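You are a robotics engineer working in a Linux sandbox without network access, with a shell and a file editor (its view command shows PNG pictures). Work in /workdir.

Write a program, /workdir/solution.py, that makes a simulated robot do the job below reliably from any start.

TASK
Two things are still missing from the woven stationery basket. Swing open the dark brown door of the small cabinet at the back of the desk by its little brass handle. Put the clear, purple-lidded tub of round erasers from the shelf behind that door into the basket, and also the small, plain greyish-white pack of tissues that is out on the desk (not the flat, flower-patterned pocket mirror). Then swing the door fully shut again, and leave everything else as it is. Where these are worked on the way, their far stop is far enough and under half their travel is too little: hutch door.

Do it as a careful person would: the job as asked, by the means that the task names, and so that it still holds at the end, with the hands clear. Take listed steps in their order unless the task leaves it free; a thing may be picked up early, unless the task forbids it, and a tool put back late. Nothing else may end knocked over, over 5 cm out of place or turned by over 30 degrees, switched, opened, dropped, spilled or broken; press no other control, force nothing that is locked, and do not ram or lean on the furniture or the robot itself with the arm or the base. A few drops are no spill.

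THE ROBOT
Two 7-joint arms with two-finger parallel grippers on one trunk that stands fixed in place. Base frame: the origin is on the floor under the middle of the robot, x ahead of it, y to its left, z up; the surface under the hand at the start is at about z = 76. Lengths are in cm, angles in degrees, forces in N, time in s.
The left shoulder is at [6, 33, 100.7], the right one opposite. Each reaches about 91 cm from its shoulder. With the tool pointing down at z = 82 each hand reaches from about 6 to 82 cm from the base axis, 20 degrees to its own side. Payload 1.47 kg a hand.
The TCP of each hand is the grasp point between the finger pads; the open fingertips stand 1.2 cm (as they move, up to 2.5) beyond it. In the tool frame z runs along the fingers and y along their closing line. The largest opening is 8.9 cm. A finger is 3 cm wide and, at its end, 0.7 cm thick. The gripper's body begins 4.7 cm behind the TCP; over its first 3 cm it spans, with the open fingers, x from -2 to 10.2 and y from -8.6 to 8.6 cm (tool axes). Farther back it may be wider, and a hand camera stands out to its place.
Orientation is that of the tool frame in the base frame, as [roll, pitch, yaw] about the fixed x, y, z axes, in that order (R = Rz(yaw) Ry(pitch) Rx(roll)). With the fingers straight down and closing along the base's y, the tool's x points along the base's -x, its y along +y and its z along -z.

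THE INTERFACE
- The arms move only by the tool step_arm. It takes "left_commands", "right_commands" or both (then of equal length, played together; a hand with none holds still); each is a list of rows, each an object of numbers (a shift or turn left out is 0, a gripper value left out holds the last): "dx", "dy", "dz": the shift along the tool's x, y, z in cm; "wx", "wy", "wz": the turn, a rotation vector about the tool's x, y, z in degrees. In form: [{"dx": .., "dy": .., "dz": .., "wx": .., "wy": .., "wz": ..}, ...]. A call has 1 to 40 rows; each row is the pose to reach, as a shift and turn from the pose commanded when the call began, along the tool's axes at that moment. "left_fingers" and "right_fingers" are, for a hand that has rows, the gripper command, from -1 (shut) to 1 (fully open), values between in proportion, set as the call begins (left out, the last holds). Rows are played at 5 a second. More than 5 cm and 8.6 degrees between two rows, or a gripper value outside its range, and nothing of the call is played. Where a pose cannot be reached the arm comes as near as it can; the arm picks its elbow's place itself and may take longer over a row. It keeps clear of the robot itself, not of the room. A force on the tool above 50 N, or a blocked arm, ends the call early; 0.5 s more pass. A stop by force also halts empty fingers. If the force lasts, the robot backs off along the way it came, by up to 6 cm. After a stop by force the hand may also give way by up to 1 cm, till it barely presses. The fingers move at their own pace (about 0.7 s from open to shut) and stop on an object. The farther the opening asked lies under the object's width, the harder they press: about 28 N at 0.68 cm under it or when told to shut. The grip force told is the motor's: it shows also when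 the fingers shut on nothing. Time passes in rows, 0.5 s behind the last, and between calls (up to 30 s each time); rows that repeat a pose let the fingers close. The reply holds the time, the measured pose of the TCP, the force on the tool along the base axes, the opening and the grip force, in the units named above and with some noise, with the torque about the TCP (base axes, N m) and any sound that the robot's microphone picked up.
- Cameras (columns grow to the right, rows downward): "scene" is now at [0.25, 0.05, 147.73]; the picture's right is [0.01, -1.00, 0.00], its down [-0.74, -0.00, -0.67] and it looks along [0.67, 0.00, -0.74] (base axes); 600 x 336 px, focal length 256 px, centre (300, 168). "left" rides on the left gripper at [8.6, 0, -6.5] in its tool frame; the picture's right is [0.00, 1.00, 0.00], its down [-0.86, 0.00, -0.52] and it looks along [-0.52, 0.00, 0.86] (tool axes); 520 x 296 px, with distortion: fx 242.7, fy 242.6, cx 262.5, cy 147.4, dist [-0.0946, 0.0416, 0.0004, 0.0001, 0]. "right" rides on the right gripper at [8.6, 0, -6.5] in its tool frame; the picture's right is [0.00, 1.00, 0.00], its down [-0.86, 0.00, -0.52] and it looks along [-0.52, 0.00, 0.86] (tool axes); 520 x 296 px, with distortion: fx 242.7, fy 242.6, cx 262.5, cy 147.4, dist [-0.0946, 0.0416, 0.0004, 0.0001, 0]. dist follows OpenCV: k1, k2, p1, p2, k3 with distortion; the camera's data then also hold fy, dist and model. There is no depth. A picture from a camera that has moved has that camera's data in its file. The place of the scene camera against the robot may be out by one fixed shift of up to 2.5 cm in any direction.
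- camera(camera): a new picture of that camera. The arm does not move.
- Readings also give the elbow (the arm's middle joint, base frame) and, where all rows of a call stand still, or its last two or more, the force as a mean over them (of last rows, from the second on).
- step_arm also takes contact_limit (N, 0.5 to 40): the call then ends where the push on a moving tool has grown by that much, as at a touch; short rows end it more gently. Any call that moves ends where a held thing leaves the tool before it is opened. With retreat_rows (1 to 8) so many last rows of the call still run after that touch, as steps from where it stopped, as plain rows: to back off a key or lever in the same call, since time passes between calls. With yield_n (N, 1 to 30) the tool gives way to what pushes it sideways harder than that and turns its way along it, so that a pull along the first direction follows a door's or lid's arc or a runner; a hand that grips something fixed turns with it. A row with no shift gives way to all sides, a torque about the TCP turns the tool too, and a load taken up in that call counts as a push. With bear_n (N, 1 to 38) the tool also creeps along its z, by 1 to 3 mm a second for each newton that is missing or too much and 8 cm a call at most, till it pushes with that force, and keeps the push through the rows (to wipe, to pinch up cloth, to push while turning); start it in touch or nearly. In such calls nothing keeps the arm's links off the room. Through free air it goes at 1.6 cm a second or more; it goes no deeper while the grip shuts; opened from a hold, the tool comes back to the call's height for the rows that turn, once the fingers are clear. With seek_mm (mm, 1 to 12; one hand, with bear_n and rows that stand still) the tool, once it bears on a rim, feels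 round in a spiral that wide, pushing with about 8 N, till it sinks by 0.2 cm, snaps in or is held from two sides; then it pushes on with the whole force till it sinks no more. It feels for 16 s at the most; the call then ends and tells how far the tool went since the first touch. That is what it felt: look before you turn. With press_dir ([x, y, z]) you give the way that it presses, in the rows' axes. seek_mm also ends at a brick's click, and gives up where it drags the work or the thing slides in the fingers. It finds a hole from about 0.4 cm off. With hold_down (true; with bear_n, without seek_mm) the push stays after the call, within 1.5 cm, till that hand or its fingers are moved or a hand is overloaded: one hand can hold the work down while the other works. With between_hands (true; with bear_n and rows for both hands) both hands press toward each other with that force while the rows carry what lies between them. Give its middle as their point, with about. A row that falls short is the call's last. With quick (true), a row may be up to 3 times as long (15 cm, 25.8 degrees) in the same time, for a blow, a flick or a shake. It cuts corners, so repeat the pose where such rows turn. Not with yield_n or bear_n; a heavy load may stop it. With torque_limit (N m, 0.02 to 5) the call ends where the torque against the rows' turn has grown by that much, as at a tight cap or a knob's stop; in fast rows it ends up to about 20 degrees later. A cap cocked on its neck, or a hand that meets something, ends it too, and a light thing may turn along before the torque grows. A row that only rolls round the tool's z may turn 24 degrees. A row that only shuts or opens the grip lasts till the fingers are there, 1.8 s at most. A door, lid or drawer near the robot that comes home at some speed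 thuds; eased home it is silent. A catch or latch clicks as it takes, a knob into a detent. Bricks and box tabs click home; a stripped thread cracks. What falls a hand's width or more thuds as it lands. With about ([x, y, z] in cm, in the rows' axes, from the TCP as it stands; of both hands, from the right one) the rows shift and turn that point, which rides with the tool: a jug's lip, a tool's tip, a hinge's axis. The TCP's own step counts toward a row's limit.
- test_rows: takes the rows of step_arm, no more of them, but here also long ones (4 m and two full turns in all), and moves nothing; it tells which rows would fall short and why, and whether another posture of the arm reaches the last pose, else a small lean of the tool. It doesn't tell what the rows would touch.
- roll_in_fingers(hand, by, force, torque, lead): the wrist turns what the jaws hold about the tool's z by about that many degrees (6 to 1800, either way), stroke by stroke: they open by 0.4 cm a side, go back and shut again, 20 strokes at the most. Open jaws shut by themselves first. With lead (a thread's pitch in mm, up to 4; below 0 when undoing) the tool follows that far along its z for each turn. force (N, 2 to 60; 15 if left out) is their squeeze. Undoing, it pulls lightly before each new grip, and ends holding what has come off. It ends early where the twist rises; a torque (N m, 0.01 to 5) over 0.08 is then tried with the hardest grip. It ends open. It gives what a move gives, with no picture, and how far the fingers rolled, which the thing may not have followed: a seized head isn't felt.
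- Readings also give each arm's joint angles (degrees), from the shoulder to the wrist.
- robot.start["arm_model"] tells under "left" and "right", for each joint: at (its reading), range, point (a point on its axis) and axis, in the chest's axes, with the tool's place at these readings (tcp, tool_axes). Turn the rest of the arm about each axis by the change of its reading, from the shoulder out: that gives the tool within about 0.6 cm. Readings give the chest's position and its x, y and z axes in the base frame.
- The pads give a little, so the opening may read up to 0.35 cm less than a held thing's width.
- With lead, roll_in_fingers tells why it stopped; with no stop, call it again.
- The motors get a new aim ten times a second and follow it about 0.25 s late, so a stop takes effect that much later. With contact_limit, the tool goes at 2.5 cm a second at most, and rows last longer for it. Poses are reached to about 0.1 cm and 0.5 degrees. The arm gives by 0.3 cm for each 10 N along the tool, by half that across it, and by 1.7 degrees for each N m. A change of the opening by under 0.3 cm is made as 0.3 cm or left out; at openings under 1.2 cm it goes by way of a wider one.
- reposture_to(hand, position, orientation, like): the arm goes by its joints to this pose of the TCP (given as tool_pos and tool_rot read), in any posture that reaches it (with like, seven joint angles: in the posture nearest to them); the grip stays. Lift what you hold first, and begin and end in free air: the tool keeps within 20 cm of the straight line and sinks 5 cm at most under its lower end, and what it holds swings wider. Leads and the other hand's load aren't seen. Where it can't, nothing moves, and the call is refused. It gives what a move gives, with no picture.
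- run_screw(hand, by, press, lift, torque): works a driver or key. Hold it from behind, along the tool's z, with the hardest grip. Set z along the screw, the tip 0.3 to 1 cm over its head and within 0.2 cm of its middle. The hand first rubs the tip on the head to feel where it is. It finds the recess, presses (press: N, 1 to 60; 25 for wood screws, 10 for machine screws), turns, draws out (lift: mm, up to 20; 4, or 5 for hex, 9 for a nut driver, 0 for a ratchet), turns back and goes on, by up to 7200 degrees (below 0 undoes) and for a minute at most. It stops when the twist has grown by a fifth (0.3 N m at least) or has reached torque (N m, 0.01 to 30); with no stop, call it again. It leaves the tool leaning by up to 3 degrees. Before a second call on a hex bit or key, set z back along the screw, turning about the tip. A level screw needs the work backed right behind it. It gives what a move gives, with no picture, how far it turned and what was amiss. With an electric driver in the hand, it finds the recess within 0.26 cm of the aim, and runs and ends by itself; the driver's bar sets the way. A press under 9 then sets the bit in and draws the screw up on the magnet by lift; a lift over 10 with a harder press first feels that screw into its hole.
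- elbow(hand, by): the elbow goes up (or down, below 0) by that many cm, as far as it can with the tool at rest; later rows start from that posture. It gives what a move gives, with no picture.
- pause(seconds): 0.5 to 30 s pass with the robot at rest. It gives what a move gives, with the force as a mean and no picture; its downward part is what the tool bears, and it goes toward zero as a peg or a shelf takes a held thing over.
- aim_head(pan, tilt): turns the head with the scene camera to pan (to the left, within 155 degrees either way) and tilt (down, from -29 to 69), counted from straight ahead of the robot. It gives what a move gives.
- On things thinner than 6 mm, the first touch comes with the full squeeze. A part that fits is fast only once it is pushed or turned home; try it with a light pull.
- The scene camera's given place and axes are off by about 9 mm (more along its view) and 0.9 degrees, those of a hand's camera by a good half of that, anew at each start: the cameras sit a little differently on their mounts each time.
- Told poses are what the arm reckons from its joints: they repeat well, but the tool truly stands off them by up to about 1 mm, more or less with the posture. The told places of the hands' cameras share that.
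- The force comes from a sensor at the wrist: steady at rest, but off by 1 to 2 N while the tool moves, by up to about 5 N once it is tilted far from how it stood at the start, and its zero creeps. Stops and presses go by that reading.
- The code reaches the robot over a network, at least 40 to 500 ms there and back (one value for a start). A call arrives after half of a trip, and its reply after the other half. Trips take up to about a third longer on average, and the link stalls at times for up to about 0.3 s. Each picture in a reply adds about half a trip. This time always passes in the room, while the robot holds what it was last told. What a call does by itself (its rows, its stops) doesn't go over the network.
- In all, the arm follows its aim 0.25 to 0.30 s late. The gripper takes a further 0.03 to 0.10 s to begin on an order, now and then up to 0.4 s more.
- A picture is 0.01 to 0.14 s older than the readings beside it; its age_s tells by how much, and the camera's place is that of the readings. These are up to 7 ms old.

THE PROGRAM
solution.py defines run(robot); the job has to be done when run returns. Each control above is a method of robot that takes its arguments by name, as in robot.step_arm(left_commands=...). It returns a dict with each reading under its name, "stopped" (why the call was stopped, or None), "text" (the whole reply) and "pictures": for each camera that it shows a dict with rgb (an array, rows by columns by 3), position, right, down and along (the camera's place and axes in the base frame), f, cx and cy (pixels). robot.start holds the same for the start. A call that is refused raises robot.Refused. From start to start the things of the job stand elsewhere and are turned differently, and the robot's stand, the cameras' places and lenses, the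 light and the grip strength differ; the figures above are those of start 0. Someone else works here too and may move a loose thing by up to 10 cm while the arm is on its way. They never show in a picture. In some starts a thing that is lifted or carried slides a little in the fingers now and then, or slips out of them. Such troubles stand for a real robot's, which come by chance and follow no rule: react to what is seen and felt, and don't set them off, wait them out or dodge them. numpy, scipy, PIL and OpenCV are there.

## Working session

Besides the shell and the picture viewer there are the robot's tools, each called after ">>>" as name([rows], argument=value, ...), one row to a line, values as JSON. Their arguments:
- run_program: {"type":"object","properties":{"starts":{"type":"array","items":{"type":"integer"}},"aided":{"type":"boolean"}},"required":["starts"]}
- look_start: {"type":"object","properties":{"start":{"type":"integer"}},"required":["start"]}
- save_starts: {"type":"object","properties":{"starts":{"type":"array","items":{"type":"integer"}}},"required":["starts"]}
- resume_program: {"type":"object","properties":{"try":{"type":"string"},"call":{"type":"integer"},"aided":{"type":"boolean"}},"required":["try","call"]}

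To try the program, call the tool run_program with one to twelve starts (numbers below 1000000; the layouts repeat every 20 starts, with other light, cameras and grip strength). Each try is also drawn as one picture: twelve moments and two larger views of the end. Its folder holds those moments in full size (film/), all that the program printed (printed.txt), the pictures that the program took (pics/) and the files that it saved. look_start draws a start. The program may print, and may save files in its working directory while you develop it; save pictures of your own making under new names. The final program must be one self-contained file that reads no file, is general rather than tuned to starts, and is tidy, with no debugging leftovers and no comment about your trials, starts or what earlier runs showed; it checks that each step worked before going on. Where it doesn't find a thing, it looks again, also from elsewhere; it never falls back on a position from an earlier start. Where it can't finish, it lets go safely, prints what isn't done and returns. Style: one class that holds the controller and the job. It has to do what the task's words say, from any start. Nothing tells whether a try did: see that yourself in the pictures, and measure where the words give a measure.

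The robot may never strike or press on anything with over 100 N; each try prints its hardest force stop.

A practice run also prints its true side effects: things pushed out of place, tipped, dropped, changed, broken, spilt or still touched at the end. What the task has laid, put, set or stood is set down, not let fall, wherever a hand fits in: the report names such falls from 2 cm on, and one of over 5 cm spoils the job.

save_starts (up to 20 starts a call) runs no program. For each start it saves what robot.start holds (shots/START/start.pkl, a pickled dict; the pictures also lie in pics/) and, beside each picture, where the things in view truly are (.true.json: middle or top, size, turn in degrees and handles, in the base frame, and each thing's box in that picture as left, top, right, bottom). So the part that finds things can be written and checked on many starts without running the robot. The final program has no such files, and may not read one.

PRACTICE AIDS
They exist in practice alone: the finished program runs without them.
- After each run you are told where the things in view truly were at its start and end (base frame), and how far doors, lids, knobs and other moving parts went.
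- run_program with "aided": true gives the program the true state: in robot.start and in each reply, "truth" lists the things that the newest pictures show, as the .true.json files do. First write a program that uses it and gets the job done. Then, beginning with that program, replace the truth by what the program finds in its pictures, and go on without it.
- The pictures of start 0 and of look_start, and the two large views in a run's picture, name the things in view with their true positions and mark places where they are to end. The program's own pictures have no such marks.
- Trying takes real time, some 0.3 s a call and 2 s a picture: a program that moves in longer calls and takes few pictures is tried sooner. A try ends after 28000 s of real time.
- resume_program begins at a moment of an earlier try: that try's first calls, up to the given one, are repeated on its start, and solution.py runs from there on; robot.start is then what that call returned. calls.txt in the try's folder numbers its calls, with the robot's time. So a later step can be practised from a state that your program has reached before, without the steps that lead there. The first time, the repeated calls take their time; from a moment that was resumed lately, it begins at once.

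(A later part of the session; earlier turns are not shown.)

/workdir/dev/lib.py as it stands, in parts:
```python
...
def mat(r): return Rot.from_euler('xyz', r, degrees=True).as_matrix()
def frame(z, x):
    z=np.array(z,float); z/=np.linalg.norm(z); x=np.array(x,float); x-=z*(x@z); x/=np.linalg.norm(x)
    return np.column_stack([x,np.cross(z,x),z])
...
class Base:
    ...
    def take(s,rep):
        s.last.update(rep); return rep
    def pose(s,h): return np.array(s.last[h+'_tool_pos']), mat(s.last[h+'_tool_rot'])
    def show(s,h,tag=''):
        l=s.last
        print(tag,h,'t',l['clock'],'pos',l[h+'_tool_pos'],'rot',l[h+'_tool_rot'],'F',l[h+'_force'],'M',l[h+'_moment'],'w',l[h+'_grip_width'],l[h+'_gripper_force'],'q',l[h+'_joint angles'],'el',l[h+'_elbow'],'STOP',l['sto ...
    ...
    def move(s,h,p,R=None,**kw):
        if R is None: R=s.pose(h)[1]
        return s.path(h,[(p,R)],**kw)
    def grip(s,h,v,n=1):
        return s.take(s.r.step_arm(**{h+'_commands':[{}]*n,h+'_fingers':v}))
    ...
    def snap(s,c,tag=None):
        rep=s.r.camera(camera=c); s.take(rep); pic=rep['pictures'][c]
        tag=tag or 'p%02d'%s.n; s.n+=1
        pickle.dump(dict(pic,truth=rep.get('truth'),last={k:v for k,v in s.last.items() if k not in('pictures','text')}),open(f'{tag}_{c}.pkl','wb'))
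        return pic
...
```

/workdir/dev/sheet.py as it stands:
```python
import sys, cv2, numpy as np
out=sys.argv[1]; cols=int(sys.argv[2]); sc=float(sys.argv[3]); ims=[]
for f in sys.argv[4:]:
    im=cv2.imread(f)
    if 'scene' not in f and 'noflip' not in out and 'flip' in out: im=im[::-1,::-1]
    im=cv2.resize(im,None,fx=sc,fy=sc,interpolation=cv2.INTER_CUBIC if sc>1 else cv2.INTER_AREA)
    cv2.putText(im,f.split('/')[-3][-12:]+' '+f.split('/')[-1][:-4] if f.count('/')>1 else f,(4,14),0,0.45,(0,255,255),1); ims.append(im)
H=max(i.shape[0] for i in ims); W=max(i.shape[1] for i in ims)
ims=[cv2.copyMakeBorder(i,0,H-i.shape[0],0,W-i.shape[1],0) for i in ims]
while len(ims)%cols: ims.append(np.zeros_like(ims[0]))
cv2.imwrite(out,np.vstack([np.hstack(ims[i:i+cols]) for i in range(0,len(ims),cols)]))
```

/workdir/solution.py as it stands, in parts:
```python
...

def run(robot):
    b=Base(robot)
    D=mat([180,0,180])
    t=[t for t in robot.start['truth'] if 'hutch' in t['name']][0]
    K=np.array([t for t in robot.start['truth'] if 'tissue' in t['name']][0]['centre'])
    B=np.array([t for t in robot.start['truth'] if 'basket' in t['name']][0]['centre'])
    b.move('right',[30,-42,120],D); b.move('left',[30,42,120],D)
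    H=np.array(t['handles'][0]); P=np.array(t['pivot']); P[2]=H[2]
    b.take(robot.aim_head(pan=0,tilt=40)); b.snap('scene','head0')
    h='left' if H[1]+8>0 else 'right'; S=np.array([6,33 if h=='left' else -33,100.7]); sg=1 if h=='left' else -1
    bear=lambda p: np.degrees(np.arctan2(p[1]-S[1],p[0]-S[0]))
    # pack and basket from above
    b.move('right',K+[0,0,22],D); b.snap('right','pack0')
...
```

>>> run_program(starts=[2,16], aided=true)

```text
start 2: the program ran to its end; ended at 63 s after 36 calls; force stops 0; side effects: none; picture: runs/006_start2/film.png
truly, at the start (base frame, cm): hutch door middle [89.6, 11.0, 104.5], turned to 0.0 degrees (shut 0.0, open 100.0); woven basket middle [68.3, -20.6, 80.9], turned -90.0 degrees; mini tissue pack middle [35.1, -0.5, 79.7], turned -116.0 degrees
truly, at the end (base frame, cm): hutch door middle [75.3, 26.2, 104.5], turned to 98.5 degrees (shut 0.0, open 100.0); eraser tub middle [94.0, 14.9, 97.0], turned -90.0 degrees; woven basket middle [68.3, -20.6, 80.9], turned -90.0 degrees; mini tissue pack middle [35.1, -0.5, 79.7], turned -116.0 degrees
truly, parts that move: hutch door turns from 0 (shut) to 100 (open) degrees: 0 at the start, 0 to 98.5 on the way, 98.5 at the end; grey floral bag clip lever turns from 0 (shut) to 20 (open) degrees: -0 at the start, -0 to -0 on the way, -0 at the end; lemon print bag clip lever turns from 0 (shut) to 20 (open) degrees: -0 at the start, -0 to -0 on the way, -0 at the end; correction tape supply reel turns from 0 (shut) to 360 (open) degrees: -0 at the start, -0 to -0 on the way, -0 at the end; biscuit clip lever turns from 0 (shut) to 16 (open) degrees: -0 at the start, -0 to -0 on the way, -0 at the end; tomato gift tag turns from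 -40 (shut) to 40 (open) degrees: -0 at the start, -0 to -0 on the way, -0 at the end; crystal pen top turns from 0 (shut) to 180 (open) degrees: -0 at the start, -0 to -0 on the way, -0 at the end; blue pocket notebook cover turns from 0 (shut) to 175 (open) degrees: -0 at the start, -0 to -0 on the way, -0 at the end
7 150.8  43.6 111.5] None
pre left t 34.9 pos [63.73, 16.68, 107.03] rot [-90.0, -0.1, -120.1] F [0.9, 0.3, 0.4] M [0.04, 0.07, -0.12] w 8.89 0.0 q [29.3, -1.9, -18.8, 131.7, 150.8, 43.6, 111.5] el [10.28, 32.5, 130.09] STOP None
 left t 36.3 pos [73.97, 10.44, 107.07] rot [-90.0, 0.0, -120.2] F [0.6, -0.1, 0.6] M [0.05, 0.08, -0.05] w 4.43 0.0 q [32.6, 19.1, -19.1, 106.3, 154.7, 39.0, 116.6] el [19.0, 26.71, 126.8] STOP None
 left t 37.4 pos [80.87, 6.53, 106.96] rot [-89.7, 0.1, -120.4] F [0.9, 0.0, 0.5] M [0.04, 0.07, -0.08] w 4.43 0.0 q [30.7, 34.3, -17.0, 84.4, 154.2, 32.9, 121.8] el [24.5, 23.81, 122.1] STOP None
 left t 40.1 pos [85.4, 3.98, 106.97] rot [-90.2, -0.1, -120.3] F [1.0, 0.1, 0.5] M [0.04, 0.08, -0.12] w 0.79 28.2 q [28.7, 46.4, -15.3, 64.4, 150.2, 24.9, 128.8] el [28.31, 22.31, 117.21] STOP None
1 left t 40.9 pos [85.35, 3.98, 106.97] rot [-90.2, -0.1, -120.3] F [9.6, -1.4, 0.5] M [0.03, 0.07, -0.14] w 0.79 27.9 q [28.8, 46.2, -15.3, 64.7, 150.4, 24.9, 128.5] el [28.3, 22.31, 117.31] STOP None
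4 left t 41.6 pos [83.7, 4.22, 106.96] rot [-89.8, 0.1, -120.9] F [2.8, 2.2, 0.5] M [0.03, 0.06, -0.3] w 0.79 28.1 q [30.7, 42.1, -17.1, 72.1, 152.2, 28.6, 126.5] el [26.89, 22.42, 119.1] STOP None
30 left t 43.4 pos [75.1, 7.96, 106.98] rot [-90.2, 0.0, -125.3] F [3.3, 0.9, 0.4] M [0.06, 0.09, -0.38] w 0.76 27.5 q [29.8, 22.7, -15.8, 101.4, 147.9, 40.0, 122.0] el [20.6, 26.29, 125.81] STOP None
97 left t 46.8 pos [67.18, 30.46, 106.98] rot [-89.8, 0.1, -135.4] F [-0.3, -2.3, -0.1] M [0.11, 0.26, -0.61] w 0.79 27.9 q [9.8, 11.5, -27.3, 120.5, 112.5, 72.8, 136.9] el [16.69, 33.6, 128.5] STOP None
 left t 48.0 pos [67.3, 30.72, 107.11] rot [-89.8, 0.1, -134.3] F [0.9, -0.3, 0.5] M [0.06, 0.06, -0.07] w 4.43 0.0 q [10.0, 11.0, -27.3, 120.7, 113.2, 71.7, 136.8] el [16.4, 33.6, 128.59] STOP None
 left t 51.9 pos [45.34, 40.61, 110.09] rot [-89.8, 0.1, -134.2] F [1.0, -0.1, 0.4] M [0.06, 0.04, -0.1] w 4.43 0.2 q [-3.6, -26.0, -40.2, 148.1, 80.1, 76.1, 142.8] el [-3.41, 35.8, 128.8] STOP None
posture off [  61.  -55.  -31.  106.  -30.  121. -154.] [  84.7  -66.2  -29.2  103.1  -38.   133.4 -136. ] None
 left t 63.2 pos [29.97, 41.96, 119.99] rot [179.9, 0.0, -179.8] F [0.2, 0.0, -0.2] M [0.0, 0.01, -0.01] w 4.43 0.1 q [84.7, -66.2, -29.2, 103.1, -38.0, 133.4, -136.0] el [6.31, 58.11, 116.7] STOP None
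TUB {'name': 'eraser tub', 'centre': [94.0, 14.9, 97.0], 'size': [4.8, 4.7, 7.2], 'yaw': -90.0, 'tilt': 0, 'foot_top_z': [93.3, 100.6]} [ 88.9  24.8 107. ]

start 16: the program ran to its end; ended at 46 s after 34 calls; force stops 0; side effects: none; picture: runs/006_start16/film.png
truly, at the start (base frame, cm): hutch door middle [89.6, -8.9, 104.5], turned to 0.0 degrees (shut 0.0, open 100.0); woven basket middle [68.3, -40.5, 80.9], turned -90.0 degrees; mini tissue pack middle [34.7, -18.7, 79.7], turned -128.0 degrees
truly, at the end (base frame, cm): hutch door middle [75.3, 3.3, 104.5], turned to 86.2 degrees (shut 0.0, open 100.0); eraser tub middle [94.0, -16.2, 97.0], turned -90.0 degrees; woven basket middle [68.3, -40.5, 80.9], turned -90.0 degrees; mini tissue pack middle [34.7, -18.7, 79.7], turned -128.0 degrees
truly, parts that move: hutch door turns from 0 (shut) to 100 (open) degrees: 0 at the start, 0 to 86.2 on the way, 86.2 at the end; grey floral bag clip lever turns from 0 (shut) to 20 (open) degrees: -0 at the start, -0 to -0 on the way, -0 at the end; lemon print bag clip lever turns from 0 (shut) to 20 (open) degrees: -0 at the start, -0 to -0 on the way, -0 at the end; correction tape supply reel turns from 0 (shut) to 360 (open) degrees: -0 at the start, -0 to -0 on the way, -0 at the end; correction tape takeup reel turns from 0 (shut) to 360 (open) degrees: -0 at the start, -0 to -0 on the way, -0 at the end; biscuit clip lever turns from 0 (shut) to 16 (open) degrees: -0 at the start, -0 to -0 on the way, -0 at the end; crystal pen top turns from 0 (shut) to 180 (open) degrees: -0 at the start, -0 to -0 on the way, -0 at the end; tomato gift tag turns from -40 (shut) to 40 (open) degrees: -0 at the start, -0 to -0 on the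 way, -0 at the end
1.  139. -150.   45. -112.] [  47.6   -9.5  -24.5  139.8 -149.3   46.7 -116.4] None
pre right t 24.0 pos [59.98, -17.25, 106.83] rot [-90.3, -0.1, -88.5] F [0.3, 0.1, 0.0] M [-0.04, 0.02, -0.03] w 8.88 0.1 q [47.6, -9.5, -24.5, 139.8, -149.3, 46.7, -116.4] el [7.48, -34.61, 130.41] STOP None
 right t 25.6 pos [72.17, -16.85, 107.0] rot [-90.1, 0.0, -88.1] F [-0.1, 0.3, 0.0] M [-0.04, 0.01, -0.07] w 4.45 0.1 q [46.7, 14.4, -31.6, 113.3, -155.9, 36.0, -102.2] el [16.04, -26.41, 128.0] STOP None
 right t 26.7 pos [80.12, -16.71, 107.11] rot [-89.8, 0.1, -88.7] F [0.4, 0.7, 1.1] M [-0.04, 0.13, -0.1] w 4.45 0.1 q [39.2, 29.8, -29.9, 92.2, -156.0, 28.1, -96.8] el [22.0, -23.3, 123.89] STOP None
 right t 29.3 pos [85.29, -16.57, 106.94] rot [-89.9, 0.0, -88.2] F [0.2, 0.1, 1.5] M [-0.05, 0.01, -0.01] w 0.76 26.2 q [32.8, 40.5, -27.9, 75.1, -155.4, 21.3, -95.2] el [26.3, -22.8, 119.97] STOP None
1 right t 30.1 pos [85.23, -16.56, 106.95] rot [-90.3, 0.0, -88.6] F [8.8, 0.7, 0.5] M [-0.02, -0.01, 0.11] w 0.76 25.5 q [33.1, 40.5, -28.4, 75.0, -154.1, 20.6, -96.2] el [26.19, -22.79, 119.99] STOP None
4 right t 30.9 pos [83.53, -16.25, 106.96] rot [-90.2, 0.0, -90.5] F [1.5, 0.1, 1.5] M [-0.07, 0.02, -0.28] w 0.76 26.1 q [37.1, 37.6, -30.8, 80.7, -149.3, 23.1, -100.0] el [24.7, -22.18, 121.18] STOP None
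30 right t 32.8 pos [75.05, -12.15, 106.95] rot [-89.8, -0.1, -100.7] F [-0.2, -1.5, 1.1] M [0.01, 0.08, -0.22] w 0.76 25.8 q [55.0, 26.7, -36.0, 100.8, -123.2, 38.6, -122.3] el [18.29, -20.92, 125.01] STOP None
85 right t 35.6 pos [66.64, 6.01, 106.96] rot [-90.0, 0.0, -123.4] F [2.1, -2.3, -1.3] M [0.01, 0.04, -0.45] w 0.81 25.6 q [65.5, 48.3, -23.4, 68.3, -77.1, 76.5, -156.4] el [18.3, -10.99, 116.62] STOP None
 right t 36.7 pos [66.6, 6.21, 107.09] rot [-90.0, 0.1, -122.6] F [0.0, 0.0, 0.3] M [-0.01, 0.05, -0.02] w 4.45 0.0 q [65.7, 47.7, -23.4, 69.1, -77.6, 75.8, -155.9] el [18.11, -11.21, 116.9] STOP None
 right t 41.4 pos [42.81, 13.93, 110.24] rot [-90.0, 0.2, -122.5] F [-0.1, 0.0, 0.3] M [-0.02, 0.05, -0.01] w 4.45 0.2 q [90.3, 37.5, -19.6, 79.5, -72.1, 100.4, -154.6] el [7.71, -11.21, 120.89] STOP None
 right t 45.8 pos [29.91, -41.96, 119.95] rot [179.9, -0.1, 179.9] F [-0.5, -0.2, 0.2] M [0.0, -0.06, 0.0] w 4.45 0.1 q [66.5, -57.4, -31.4, 105.4, -31.5, 123.4, -150.3] el [-0.4, -54.51, 120.3] STOP None
TUB {'name': 'eraser tub', 'centre': [94.0, -16.2, 97.0], 'size': [4.8, 4.7, 7.2], 'yaw': -90.0, 'tilt': 0, 'foot_top_z': [93.3, 100.6]} [ 88.9   4.8 107. ]
```

```bash
cd /workdir; sed -i "s/^    def show(s,h,tag=''):/    def show(s,h,tag=''):/" dev/lib.py; python3 - <<'E'
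s=open('/workdir/solution.py').read()
s=s.replace("def run(robot):\n","def run(robot):\n    try: run2(robot)\n    finally: print(' '*3000)\ndef run2(robot):\n")
open('/workdir/solution.py','w').write(s)
E
```

```text
(no output)
```

>>> run_program(starts=[3,4,6,7,8,10,11,12], aided=true)

```text
start 3: the program ran to its end; ended at 72 s after 36 calls; force stops 0; side effects: none; picture: runs/007_start3/film.png
truly, at the start (base frame, cm): hutch door middle [89.6, 21.1, 104.5], turned to 0.0 degrees (shut 0.0, open 100.0); woven basket middle [68.3, -10.5, 80.9], turned -90.0 degrees; mini tissue pack middle [30.9, 11.7, 79.7], turned -103.0 degrees
truly, at the end (base frame, cm): hutch door middle [75.2, 35.8, 104.5], turned to 96.9 degrees (shut 0.0, open 100.0); eraser tub middle [94.0, 20.1, 97.0], turned -90.0 degrees; woven basket middle [68.3, -10.5, 80.9], turned -90.0 degrees; mini tissue pack middle [30.9, 11.7, 79.7], turned -103.0 degrees
truly, parts that move: hutch door turns from 0 (shut) to 100 (open) degrees: 0 at the start, 0 to 97.1 on the way, 96.9 at the end; grey floral bag clip lever turns from 0 (shut) to 20 (open) degrees: -0 at the start, -0 to -0 on the way, -0 at the end; lemon print bag clip lever turns from 0 (shut) to 20 (open) degrees: -0 at the start, -0 to -0 on the way, -0 at the end; correction tape supply reel turns from 0 (shut) to 360 (open) degrees: -0 at the start, -0 to -0 on the way, -0 at the end; correction tape takeup reel turns from 0 (shut) to 360 (open) degrees: -0 at the start, -0 to -0 on the way, -0 at the end; biscuit clip lever turns from 0 (shut) to 16 (open) degrees: -0 at the start, -0 to -0 on the way, -0 at the end; crystal pen top turns from 0 (shut) to 180 (open) degrees: -0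 at the start, -0 to -0 on the way, -0 at the end; tomato gift tag turns from -40 (shut) to 40 (open) degrees: -0 at the start, -0 to -0 on the way, -0 at the end

start 4: the program ran to its end; ended at 66 s after 36 calls; force stops 0; side effects: none; picture: runs/007_start4/film.png
truly, at the start (base frame, cm): hutch door middle [89.6, 21.1, 104.5], turned to 0.0 degrees (shut 0.0, open 100.0); woven basket middle [68.3, -10.5, 80.9], turned -90.0 degrees; mini tissue pack middle [38.2, 8.8, 79.7], turned 109.0 degrees
truly, at the end (base frame, cm): hutch door middle [75.2, 36.0, 104.5], turned to 97.6 degrees (shut 0.0, open 100.0); woven basket middle [68.3, -10.5, 80.9], turned -90.0 degrees; mini tissue pack middle [38.2, 8.8, 79.7], turned 109.0 degrees
truly, parts that move: hutch door turns from 0 (shut) to 100 (open) degrees: 0 at the start, 0 to 98.1 on the way, 97.6 at the end; grey floral bag clip lever turns from 0 (shut) to 20 (open) degrees: -0 at the start, -0 to -0 on the way, -0 at the end; lemon print bag clip lever turns from 0 (shut) to 20 (open) degrees: -0 at the start, -0 to -0 on the way, -0 at the end; correction tape supply reel turns from 0 (shut) to 360 (open) degrees: -0 at the start, -0 to -0 on the way, -0 at the end; correction tape takeup reel turns from 0 (shut) to 360 (open) degrees: -0 at the start, -0 to -0 on the way, -0 at the end; biscuit clip lever turns from 0 (shut) to 16 (open) degrees: -0 at the start, -0 to -0 on the way, -0 at the end; crystal pen top turns from 0 (shut) to 180 (open) degrees: -0 at the start, -0 to -0 on the way, -0 at the end; tomato gift tag turns from -40 (shut) to 40 (open) degrees: -0 at the start, -0 to -0 on the way, -0 at the end

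start 6: the program ran to its end; ended at 66 s after 36 calls; force stops 0; side effects: none; picture: runs/007_start6/film.png
truly, at the start (base frame, cm): hutch door middle [89.6, 21.1, 104.5], turned to 0.0 degrees (shut 0.0, open 100.0); woven basket middle [68.3, -10.5, 80.9], turned -90.0 degrees; mini tissue pack middle [34.5, 11.4, 79.7], turned 40.0 degrees
truly, at the end (base frame, cm): hutch door middle [75.3, 36.2, 104.5], turned to 98.6 degrees (shut 0.0, open 100.0); eraser tub middle [94.0, 26.3, 97.0], turned -90.0 degrees; woven basket middle [68.3, -10.5, 80.9], turned -90.0 degrees; mini tissue pack middle [34.5, 11.4, 79.7], turned 40.0 degrees
truly, parts that move: hutch door turns from 0 (shut) to 100 (open) degrees: 0 at the start, 0 to 98.6 on the way, 98.6 at the end; grey floral bag clip lever turns from 0 (shut) to 20 (open) degrees: -0 at the start, -0 to -0 on the way, -0 at the end; lemon print bag clip lever turns from 0 (shut) to 20 (open) degrees: -0 at the start, -0 to -0 on the way, -0 at the end; correction tape supply reel turns from 0 (shut) to 360 (open) degrees: -0 at the start, -0 to -0 on the way, -0 at the end; biscuit clip lever turns from 0 (shut) to 16 (open) degrees: -0 at the start, -0 to -0 on the way, -0 at the end; crystal pen top turns from 0 (shut) to 180 (open) degrees: -0 at the start, -0 to -0 on the way, -0 at the end; tomato gift tag turns from -40 (shut) to 40 (open) degrees: -0 at the start, -0 to -0 on the way, -0 at the end; blue pocket notebook cover turns from 0 (shut) to 175 (open) degrees: -0 at the start, -0 to -0 on the way, -0 at the end

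start 7: the program ran to its end; ended at 70 s after 36 calls; force stops 0; side effects: none; picture: runs/007_start7/film.png
truly, at the start (base frame, cm): hutch door middle [89.6, 21.1, 104.5], turned to 0.0 degrees (shut 0.0, open 100.0); woven basket middle [68.3, -10.5, 80.9], turned -90.0 degrees; mini tissue pack middle [31.0, 9.3, 79.7], turned -107.0 degrees
truly, at the end (base frame, cm): hutch door middle [75.2, 35.9, 104.5], turned to 97.4 degrees (shut 0.0, open 100.0); eraser tub middle [94.0, 25.5, 97.0], turned -90.0 degrees; woven basket middle [68.3, -10.5, 80.9], turned -90.0 degrees; mini tissue pack middle [31.0, 9.3, 79.7], turned -107.0 degrees
truly, parts that move: hutch door turns from 0 (shut) to 100 (open) degrees: 0 at the start, 0 to 97.4 on the way, 97.4 at the end; grey floral bag clip lever turns from 0 (shut) to 20 (open) degrees: -0 at the start, -0 to -0 on the way, -0 at the end; lemon print bag clip lever turns from 0 (shut) to 20 (open) degrees: -0 at the start, -0 to -0 on the way, -0 at the end; correction tape supply reel turns from 0 (shut) to 360 (open) degrees: -0 at the start, -0 to -0 on the way, -0 at the end; correction tape takeup reel turns from 0 (shut) to 360 (open) degrees: -0 at the start, -0 to -0 on the way, -0 at the end; biscuit clip lever turns from 0 (shut) to 16 (open) degrees: -0 at the start, -0 to -0 on the way, -0 at the end; crystal pen top turns from 0 (shut) to 180 (open) degrees: -0 at the start, -0 to -0 on the way, -0 at the end; tomato gift tag turns from -40 (shut) to 40 (open) degrees: -0 at the start, -0 to -0 on the way, -0 at the end

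start 8: the program ran to its end; ended at 72 s after 36 calls; force stops 0; side effects: none; picture: runs/007_start8/film.png
truly, at the start (base frame, cm): hutch door middle [89.6, 21.0, 104.5], turned to 0.0 degrees (shut 0.0, open 100.0); woven basket middle [68.3, -10.6, 80.9], turned -90.0 degrees; mini tissue pack middle [38.1, 11.0, 79.7], turned 110.0 degrees
truly, at the end (base frame, cm): hutch door middle [75.3, 36.3, 104.5], turned to 98.9 degrees (shut 0.0, open 100.0); eraser tub middle [94.0, 29.4, 97.0], turned -90.0 degrees; woven basket middle [68.3, -10.6, 80.9], turned -90.0 degrees; mini tissue pack middle [38.1, 11.0, 79.7], turned 110.0 degrees
truly, parts that move: hutch door turns from 0 (shut) to 100 (open) degrees: 0 at the start, 0 to 98.9 on the way, 98.9 at the end; grey floral bag clip lever turns from 0 (shut) to 20 (open) degrees: -0 at the start, -0 to -0 on the way, -0 at the end; lemon print bag clip lever turns from 0 (shut) to 20 (open) degrees: -0 at the start, -0 to -0 on the way, -0 at the end; correction tape supply reel turns from 0 (shut) to 360 (open) degrees: -0 at the start, -0 to -0 on the way, -0 at the end; blue pocket notebook cover turns from 0 (shut) to 175 (open) degrees: -0 at the start, -0 to -0 on the way, -0 at the end; correction tape takeup reel turns from 0 (shut) to 360 (open) degrees: -0 at the start, -0 to -0 on the way, -0 at the end; biscuit clip lever turns from 0 (shut) to 16 (open) degrees: -0 at the start, -0 to -0 on the way, -0 at the end; crystal pen top turns from 0 (shut) to 180 (open) degrees: -0 at the start, -0 to -0 on the way, -0 at the end

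start 10: the program ran to its end; ended at 75 s after 36 calls; force stops 0; side effects: none; picture: runs/007_start10/film.png
truly, at the start (base frame, cm): hutch door middle [89.6, 21.0, 104.5], turned to 0.0 degrees (shut 0.0, open 100.0); woven basket middle [68.3, -10.6, 80.9], turned -90.0 degrees; mini tissue pack middle [36.0, 9.3, 79.7], turned -171.0 degrees; grey floral bag clip lever middle [57.0, -3.2, 78.1], turned to -0.0 degrees (shut 0.0, open 20.0); lemon print bag clip lever middle [57.7, -6.8, 78.1], turned to -0.0 degrees (shut 0.0, open 20.0)
truly, at the end (base frame, cm): hutch door middle [75.3, 36.3, 104.5], turned to 98.8 degrees (shut 0.0, open 100.0); eraser tub middle [94.0, 22.1, 97.0], turned -90.0 degrees; woven basket middle [68.3, -10.6, 80.9], turned -90.0 degrees; mini tissue pack middle [36.0, 9.3, 79.7], turned -171.0 degrees
truly, parts that move: hutch door turns from 0 (shut) to 100 (open) degrees: 0 at the start, 0 to 98.8 on the way, 98.8 at the end; grey floral bag clip lever turns from 0 (shut) to 20 (open) degrees: -0 at the start, -0 to -0 on the way, -0 at the end; lemon print bag clip lever turns from 0 (shut) to 20 (open) degrees: -0 at the start, -0 to -0 on the way, -0 at the end; correction tape supply reel turns from 0 (shut) to 360 (open) degrees: -0 at the start, -0 to -0 on the way, -0 at the end; correction tape takeup reel turns from 0 (shut) to 360 (open) degrees: -0 at the start, -0 to -0 on the way, -0 at the end; biscuit clip lever turns from 0 (shut) to 16 (open) degrees: -0 at the start, -0 to -0 on the way, -0 at the end; crystal pen top turns from 0 (shut) to 180 (open) degrees: -0 at the start, -0 to -0 on the way, -0 at the end; tomato gift tag turns from -40 (shut) to 40 (open)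 degrees: -0 at the start, -0 to -0 on the way, -0 at the end

start 11: the program ran to its end; ended at 69 s after 36 calls; force stops 0; side effects: none; picture: runs/007_start11/film.png
truly, at the start (base frame, cm): hutch door middle [89.6, 21.1, 104.5], turned to 0.0 degrees (shut 0.0, open 100.0); woven basket middle [68.3, -10.5, 80.9], turned -90.0 degrees; mini tissue pack middle [30.4, 10.4, 79.7], turned 166.0 degrees
truly, at the end (base frame, cm): hutch door middle [75.2, 36.1, 104.5], turned to 98.1 degrees (shut 0.0, open 100.0); woven basket middle [68.3, -10.5, 80.9], turned -90.0 degrees; mini tissue pack middle [30.4, 10.4, 79.7], turned 166.0 degrees
truly, parts that move: hutch door turns from 0 (shut) to 100 (open) degrees: 0 at the start, 0 to 98.1 on the way, 98.1 at the end; grey floral bag clip lever turns from 0 (shut) to 20 (open) degrees: -0 at the start, -0 to -0 on the way, -0 at the end; lemon print bag clip lever turns from 0 (shut) to 20 (open) degrees: -0 at the start, -0 to -0 on the way, -0 at the end; correction tape supply reel turns from 0 (shut) to 360 (open) degrees: -0 at the start, -0 to -0 on the way, -0 at the end; correction tape takeup reel turns from 0 (shut) to 360 (open) degrees: -0 at the start, -0 to -0 on the way, -0 at the end; biscuit clip lever turns from 0 (shut) to 16 (open) degrees: -0 at the start, -0 to -0 on the way, -0 at the end; crystal pen top turns from 0 (shut) to 180 (open) degrees: -0 at the start, -0 to -0 on the way, -0 at the end; tomato gift tag turns from -40 (shut) to 40 (open) degrees: -0 at the start, -0 to -0 on the way, -0 at the end

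start 12: the program ran to its end; ended at 68 s after 36 calls; force stops 0; side effects: none; picture: runs/007_start12/film.png
truly, at the start (base frame, cm): hutch door middle [89.6, 11.0, 104.5], turned to 0.0 degrees (shut 0.0, open 100.0); woven basket middle [68.3, -20.6, 80.9], turned -90.0 degrees; mini tissue pack middle [39.3, 1.7, 79.7], turned -18.0 degrees
truly, at the end (base frame, cm): hutch door middle [75.3, 26.1, 104.5], turned to 98.2 degrees (shut 0.0, open 100.0); eraser tub middle [94.0, 14.1, 97.0], turned -90.0 degrees; woven basket middle [68.3, -20.6, 80.9], turned -90.0 degrees; mini tissue pack middle [39.3, 1.7, 79.7], turned -18.0 degrees
truly, parts that move: hutch door turns from 0 (shut) to 100 (open) degrees: 0 at the start, 0 to 98.4 on the way, 98.2 at the end; grey floral bag clip lever turns from 0 (shut) to 20 (open) degrees: -0 at the start, -0 to -0 on the way, -0 at the end; lemon print bag clip lever turns from 0 (shut) to 20 (open) degrees: -0 at the start, -0 to -0 on the way, -0 at the end; correction tape supply reel turns from 0 (shut) to 360 (open) degrees: -0 at the start, -0 to -0 on the way, -0 at the end; blue pocket notebook cover turns from 0 (shut) to 175 (open) degrees: -0 at the start, -0 to -0 on the way, -0 at the end; biscuit clip lever turns from 0 (shut) to 16 (open) degrees: -0 at the start, -0 to -0 on the way, -0 at the end; crystal pen top turns from 0 (shut) to 180 (open) degrees: -0 at the start, -0 to -0 on the way, -0 at the end; tomato gift tag turns from -40 (shut) to 40 (open) degrees: -0 at the start, -0 to -0 on the way, -0 at the end
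```

>>> run_program(starts=[13,14,15,17,18,19], aided=true)

```text
start 13: the program ran to its end; ended at 64 s after 36 calls; force stops 0; side effects: none; picture: runs/008_start13/film.png
truly, at the start (base frame, cm): hutch door middle [89.6, 21.0, 104.5], turned to 0.0 degrees (shut 0.0, open 100.0); woven basket middle [68.3, -10.6, 80.9], turned -90.0 degrees; mini tissue pack middle [44.7, 10.6, 79.7], turned 145.0 degrees
truly, at the end (base frame, cm): hutch door middle [75.2, 36.1, 104.5], turned to 97.9 degrees (shut 0.0, open 100.0); eraser tub middle [94.0, 25.9, 97.0], turned -90.0 degrees; woven basket middle [68.3, -10.6, 80.9], turned -90.0 degrees; mini tissue pack middle [44.7, 10.6, 79.7], turned 145.0 degrees
truly, parts that move: hutch door turns from 0 (shut) to 100 (open) degrees: 0 at the start, 0 to 98.1 on the way, 97.9 at the end; grey floral bag clip lever turns from 0 (shut) to 20 (open) degrees: -0 at the start, -0 to -0 on the way, -0 at the end; lemon print bag clip lever turns from 0 (shut) to 20 (open) degrees: -0 at the start, -0 to -0 on the way, -0 at the end; blue pocket notebook cover turns from 0 (shut) to 175 (open) degrees: -0 at the start, -0 to -0 on the way, -0 at the end; correction tape supply reel turns from 0 (shut) to 360 (open) degrees: -0 at the start, -0 to -0 on the way, -0 at the end; biscuit clip lever turns from 0 (shut) to 16 (open) degrees: -0 at the start, -0 to -0 on the way, -0 at the end; crystal pen top turns from 0 (shut) to 180 (open) degrees: -0 at the start, -0 to -0 on the way, -0 at the end; tomato gift tag turns from -40 (shut) to 40 (open) degrees: -0 at the start, -0 to -0 on the way, -0 at the end

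start 14: the program ran to its end; ended at 73 s after 36 calls; force stops 0; side effects: none; picture: runs/008_start14/film.png
truly, at the start (base frame, cm): hutch door middle [89.6, 26.1, 104.5], turned to 0.0 degrees (shut 0.0, open 100.0); woven basket middle [68.3, -5.5, 80.9], turned -90.0 degrees; mini tissue pack middle [36.0, 15.4, 79.7], turned -137.0 degrees
truly, at the end (base frame, cm): hutch door middle [75.2, 41.2, 104.5], turned to 98.3 degrees (shut 0.0, open 100.0); eraser tub middle [94.0, 18.3, 97.0], turned -90.0 degrees; woven basket middle [68.3, -5.5, 80.9], turned -90.0 degrees; mini tissue pack middle [36.0, 15.4, 79.7], turned -137.0 degrees
truly, parts that move: hutch door turns from 0 (shut) to 100 (open) degrees: 0 at the start, 0 to 98.3 on the way, 98.3 at the end; grey floral bag clip lever turns from 0 (shut) to 20 (open) degrees: -0 at the start, -0 to -0 on the way, -0 at the end; lemon print bag clip lever turns from 0 (shut) to 20 (open) degrees: -0 at the start, -0 to -0 on the way, -0 at the end; correction tape supply reel turns from 0 (shut) to 360 (open) degrees: -0 at the start, -0 to -0 on the way, -0 at the end; correction tape takeup reel turns from 0 (shut) to 360 (open) degrees: -0 at the start, -0 to -0 on the way, -0 at the end; biscuit clip lever turns from 0 (shut) to 16 (open) degrees: -0 at the start, -0 to -0 on the way, -0 at the end; crystal pen top turns from 0 (shut) to 180 (open) degrees: -0 at the start, -0 to -0 on the way, -0 at the end; tomato gift tag turns from -40 (shut) to 40 (open) degrees: -0 at the start, -0 to -0 on the way, -0 at the end

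start 15: the program ran to its end; ended at 74 s after 36 calls; force stops 0; side effects: none; picture: runs/008_start15/film.png
truly, at the start (base frame, cm): hutch door middle [89.6, 26.0, 104.5], turned to 0.0 degrees (shut 0.0, open 100.0); woven basket middle [68.3, -5.6, 80.9], turned -90.0 degrees; mini tissue pack middle [38.0, 16.6, 79.7], turned -177.0 degrees
truly, at the end (base frame, cm): hutch door middle [75.2, 41.0, 104.5], turned to 97.9 degrees (shut 0.0, open 100.0); eraser tub middle [94.0, 26.2, 97.0], turned -90.0 degrees; woven basket middle [68.3, -5.6, 80.9], turned -90.0 degrees; mini tissue pack middle [38.0, 16.6, 79.7], turned -177.0 degrees
truly, parts that move: hutch door turns from 0 (shut) to 100 (open) degrees: 0 at the start, 0 to 97.9 on the way, 97.9 at the end; grey floral bag clip lever turns from 0 (shut) to 20 (open) degrees: -0 at the start, -0 to -0 on the way, -0 at the end; lemon print bag clip lever turns from 0 (shut) to 20 (open) degrees: -0 at the start, -0 to -0 on the way, -0 at the end; correction tape supply reel turns from 0 (shut) to 360 (open) degrees: -0 at the start, -0 to -0 on the way, -0 at the end; blue pocket notebook cover turns from 0 (shut) to 175 (open) degrees: -0 at the start, -0 to -0 on the way, -0 at the end; biscuit clip lever turns from 0 (shut) to 16 (open) degrees: -0 at the start, -0 to -0 on the way, -0 at the end; crystal pen top turns from 0 (shut) to 180 (open) degrees: -0 at the start, -0 to -0 on the way, -0 at the end; tomato gift tag turns from -40 (shut) to 40 (open) degrees: -0 at the start, -0 to -0 on the way, -0 at the end

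start 17: the program ran to its end; ended at 65 s after 36 calls; force stops 0; side effects: none; picture: runs/008_start17/film.png
truly, at the start (base frame, cm): hutch door middle [89.6, 21.0, 104.5], turned to 0.0 degrees (shut 0.0, open 100.0); woven basket middle [68.3, -10.6, 80.9], turned -90.0 degrees; mini tissue pack middle [36.5, 10.7, 79.7], turned -28.0 degrees
truly, at the end (base frame, cm): hutch door middle [75.2, 36.0, 104.5], turned to 97.7 degrees (shut 0.0, open 100.0); eraser tub middle [94.0, 28.9, 97.0], turned -90.0 degrees; woven basket middle [68.3, -10.6, 80.9], turned -90.0 degrees; mini tissue pack middle [36.5, 10.7, 79.7], turned -28.0 degrees
truly, parts that move: hutch door turns from 0 (shut) to 100 (open) degrees: 0 at the start, 0 to 97.7 on the way, 97.7 at the end; grey floral bag clip lever turns from 0 (shut) to 20 (open) degrees: -0 at the start, -0 to -0 on the way, -0 at the end; lemon print bag clip lever turns from 0 (shut) to 20 (open) degrees: -0 at the start, -0 to -0 on the way, -0 at the end; correction tape supply reel turns from 0 (shut) to 360 (open) degrees: -0 at the start, -0 to -0 on the way, -0 at the end; biscuit clip lever turns from 0 (shut) to 16 (open) degrees: -0 at the start, -0 to -0 on the way, -0 at the end; crystal pen top turns from 0 (shut) to 180 (open) degrees: -0 at the start, -0 to -0 on the way, -0 at the end; tomato gift tag turns from -40 (shut) to 40 (open) degrees: -0 at the start, -0 to -0 on the way, -0 at the end; blue pocket notebook cover turns from 0 (shut) to 175 (open) degrees: -0 at the start, -0 to -0 on the way, -0 at the end

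start 18: the program ran to its end; ended at 76 s after 36 calls; force stops 0; side effects: none; picture: runs/008_start18/film.png
truly, at the start (base frame, cm): hutch door middle [89.6, 26.1, 104.5], turned to 0.0 degrees (shut 0.0, open 100.0); woven basket middle [68.3, -5.5, 80.9], turned -90.0 degrees; mini tissue pack middle [40.4, 13.4, 79.7], turned 15.0 degrees
truly, at the end (base frame, cm): hutch door middle [75.2, 41.2, 104.5], turned to 98.3 degrees (shut 0.0, open 100.0); eraser tub middle [94.0, 16.8, 97.0], turned -90.0 degrees; woven basket middle [68.3, -5.5, 80.9], turned -90.0 degrees; mini tissue pack middle [40.4, 13.4, 79.7], turned 15.0 degrees
truly, parts that move: hutch door turns from 0 (shut) to 100 (open) degrees: 0 at the start, 0 to 98.3 on the way, 98.3 at the end; grey floral bag clip lever turns from 0 (shut) to 20 (open) degrees: -0 at the start, -0 to -0 on the way, -0 at the end; lemon print bag clip lever turns from 0 (shut) to 20 (open) degrees: -0 at the start, -0 to -0 on the way, -0 at the end; correction tape supply reel turns from 0 (shut) to 360 (open) degrees: -0 at the start, -0 to -0 on the way, -0 at the end; biscuit clip lever turns from 0 (shut) to 16 (open) degrees: -0 at the start, -0 to -0 on the way, -0 at the end; crystal pen top turns from 0 (shut) to 180 (open) degrees: -0 at the start, -0 to -0 on the way, -0 at the end; tomato gift tag turns from -40 (shut) to 40 (open) degrees: -0 at the start, -0 to -0 on the way, -0 at the end; blue pocket notebook cover turns from 0 (shut) to 175 (open) degrees: -0 at the start, -0 to -0 on the way, -0 at the end

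start 19: the program ran to its end; ended at 66 s after 36 calls; force stops 0; side effects: none; picture: runs/008_start19/film.png
truly, at the start (base frame, cm): hutch door middle [89.6, 16.1, 104.5], turned to 0.0 degrees (shut 0.0, open 100.0); woven basket middle [68.3, -15.5, 80.9], turned -90.0 degrees; mini tissue pack middle [30.1, 3.9, 79.7], turned 172.0 degrees
truly, at the end (base frame, cm): hutch door middle [75.3, 31.5, 104.5], turned to 99.6 degrees (shut 0.0, open 100.0); eraser tub middle [94.0, 17.3, 97.0], turned -90.0 degrees; woven basket middle [68.3, -15.5, 80.9], turned -90.0 degrees; mini tissue pack middle [30.1, 3.9, 79.7], turned 172.0 degrees
truly, parts that move: hutch door turns from 0 (shut) to 100 (open) degrees: 0 at the start, 0 to 99.7 on the way, 99.6 at the end; grey floral bag clip lever turns from 0 (shut) to 20 (open) degrees: -0 at the start, -0 to -0 on the way, -0 at the end; lemon print bag clip lever turns from 0 (shut) to 20 (open) degrees: -0 at the start, -0 to -0 on the way, -0 at the end; correction tape supply reel turns from 0 (shut) to 360 (open) degrees: -0 at the start, -0 to -0 on the way, -0 at the end; correction tape takeup reel turns from 0 (shut) to 360 (open) degrees: -0 at the start, -0 to -0 on the way, -0 at the end; biscuit clip lever turns from 0 (shut) to 16 (open) degrees: -0 at the start, -0 to -0 on the way, -0 at the end; crystal pen top turns from 0 (shut) to 180 (open) degrees: -0 at the start, -0 to -0 on the way, -0 at the end; tomato gift tag turns from -40 (shut) to 40 (open) degrees: -0 at the start, -0 to -0 on the way, -0 at the end
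```

```bash
cd /workdir/dev; cat > e5.py <<'E'

def run(robot):
    b=Base(robot)
    D=mat([180,0,180])
    b.move('right',[30,-42,120],D); b.move('left',[30,42,120],D)
    b.take(robot.aim_head(pan=10,tilt=0))
    R=frame([0,-1,0],[1,0,0])
    b.sgoto('left',[30,0,147],R,[0,0,0,90,90,90,-90]); b.show('left')
    for w in (8.9,7,6,5.4,4.4):
        b.grip('left',w/4.45-1); b.show('left'); b.snap('scene','w%d'%(w*10))
    b.move('left',[30,0,147],frame([0,-1,0],[0,0,1])); b.show('left'); b.snap('scene','side')
    b.take(robot.aim_head(pan=30,tilt=10))
    b.move('left',[42,-5,140],frame([0,-1,0],[0,0,1])); b.show('left'); b.snap('scene','arm1')
    b.take(robot.aim_head(pan=20,tilt=35))
    b.move('left',[45,0,120],frame([0,-1,0],[0,0,1])); b.show('left'); b.snap('scene','arm2')
    b.move('left',[68,10,110],frame([1,-1,0],[0,0,1])); b.show('left'); b.snap('scene','arm3')
E
cat lib.py e5.py > ../solution.py; cd ..; python3 dev/sheet.py pics/a.png 2 1.5 $(for s in 4 11 8; do ls runs/007_start$s/pics/*scene.png | tail -1; done) $(ls runs/008_start18/pics/*scene.png | tail -1)
```

```text
(no output)
```

>>> run_program(starts=[1], aided=true)

```text
start 1: the program ran to its end; ended at 39 s after 24 calls; force stops 0; side effects: none; picture: runs/009_start1/film.png
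truly, at the start (base frame, cm): hutch door middle [89.6, 11.0, 104.5], turned to 0.0 degrees (shut 0.0, open 100.0); woven basket middle [68.3, -20.6, 80.9], turned -90.0 degrees; mini tissue pack middle [42.4, -0.1, 79.7], turned 3.0 degrees
truly, at the end (base frame, cm): hutch door middle [89.6, 11.0, 104.5], turned to 0.0 degrees (shut 0.0, open 100.0); woven basket middle [68.3, -20.6, 80.9], turned -90.0 degrees; mini tissue pack middle [42.4, -0.1, 79.7], turned 3.0 degrees; yellow satin scrunchie middle [89.4, 5.0, 87.4], turned -10.0 degrees; pink satin scrunchie middle [87.3, 5.1, 85.0], turned -30.0 degrees; wrapping cloth middle [100.0, 12.8, 118.4], its own corners [[90.0, 23.2, 118.4], [89.4, 3.4, 118.4], [109.3, 2.8, 118.6], [109.9, 22.5, 118.4]], 100% lying open; blue pocket notebook cover middle [73.2, -7.7, 82.1], turned to -0.0 degrees (shut 0.0, open 175.0); blue pocket notebook middle [73.3, -7.6, 82.0], turned -52.0 degrees; purple legal pad middle [79.3, -11.6, 86.3], turned -68.0 degrees; blue satin scrunchie middle [88.0, 5.1, 82.6], turned -50.0 degrees; green legal pad middle [81.7, -10.9, 86.2], turned -85.0 degrees; red ribbon spool middle [74.8, 24.7, 79.3], turned -90.0 degrees; order pad middle [58.5, 14.0, 76.4], turned -86.0 degrees; rainbow pocket notebook cover middle [74.4, -10.4, 82.2], turned to -0.0 degrees (shut 0.0, open 175.0); rainbow pocket notebook middle [74.5, -10.3, 82.1], turned -50.0 degrees; paste brush middle [81.0, 31.1, 83.6], turned -90.0 degrees
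truly, parts that move: hutch door turns from 0 (shut) to 100 (open) degrees: 0 at the start, 0 to 0 on the way, 0 at the end; blue pocket notebook cover turns from 0 (shut) to 175 (open) degrees: -0 at the start, -0 to -0 on the way, -0 at the end; rainbow pocket notebook cover turns from 0 (shut) to 175 (open) degrees: -0 at the start, -0 to -0 on the way, -0 at the end
 left t 13.3 pos [30.16, 0.02, 147.06] rot [90.0, 0.2, 0.3] F [0.8, 0.6, -1.5] M [-0.25, 0.04, -0.19] w 8.89 0.2 q [26.3, -34.0, 0.0, 108.2, 82.2, 64.5, 17.8] el [-4.82, 38.31, 127.89] STOP None
 left t 14.4 pos [30.17, 0.04, 147.01] rot [90.0, 0.0, 0.3] F [0.8, 0.6, -1.7] M [-0.27, 0.05, -0.19] w 8.89 0.0 q [26.3, -34.1, 0.0, 108.3, 82.2, 64.5, 17.6] el [-4.82, 38.31, 127.89] STOP None
 left t 16.2 pos [30.17, 0.03, 147.01] rot [90.0, 0.0, 0.3] F [0.7, 0.5, -1.6] M [-0.27, 0.05, -0.18] w 6.99 0.1 q [26.3, -34.1, 0.0, 108.3, 82.2, 64.5, 17.6] el [-4.82, 38.31, 127.89] STOP None
 left t 18.0 pos [30.17, 0.03, 147.01] rot [90.0, 0.0, 0.3] F [0.8, 0.5, -1.6] M [-0.25, 0.05, -0.2] w 6.0 0.1 q [26.3, -34.1, 0.0, 108.3, 82.2, 64.5, 17.6] el [-4.82, 38.31, 127.89] STOP None
 left t 19.7 pos [30.17, 0.03, 147.01] rot [90.0, 0.0, 0.3] F [0.6, 0.5, -1.6] M [-0.26, 0.05, -0.17] w 5.4 0.1 q [26.3, -34.1, 0.0, 108.3, 82.2, 64.5, 17.6] el [-4.82, 38.31, 127.89] STOP None
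 left t 21.5 pos [30.17, 0.04, 147.01] rot [90.0, 0.0, 0.3] F [0.8, 0.6, -1.5] M [-0.25, 0.05, -0.2] w 4.41 0.0 q [26.3, -34.1, 0.0, 108.3, 82.2, 64.5, 17.6] el [-4.82, 38.31, 127.89] STOP None
 left t 25.5 pos [30.01, -0.02, 146.99] rot [-56.5, -89.9, 146.3] F [1.0, 0.3, -1.6] M [-0.25, 0.06, -0.23] w 4.41 0.0 q [30.8, -34.1, -2.1, 108.4, 80.5, 62.6, -72.4] el [-4.31, 39.38, 127.92] STOP None
 left t 30.1 pos [41.97, -4.88, 140.05] rot [1.0, -90.0, 88.9] F [1.1, 0.4, -1.7] M [-0.27, 0.05, -0.24] w 4.41 0.2 q [32.4, -15.1, -5.8, 102.5, 87.3, 63.4, -87.2] el [4.09, 34.9, 130.28] STOP None
 left t 35.1 pos [45.05, -0.06, 119.96] rot [153.5, -90.0, -63.6] F [0.8, 0.3, -1.5] M [-0.25, 0.05, -0.21] w 4.41 0.2 q [29.3, -12.6, -13.1, 126.8, 94.4, 73.9, -115.5] el [5.4, 34.72, 130.39] STOP None
 left t 37.9 pos [67.92, 10.11, 110.06] rot [140.8, -89.9, -5.6] F [0.2, 0.9, -0.6] M [-0.06, 0.0, -0.19] w 4.41 0.2 q [25.2, 8.4, -13.8, 116.3, 131.7, 47.1, -140.2] el [14.97, 30.21, 128.9] STOP None
```

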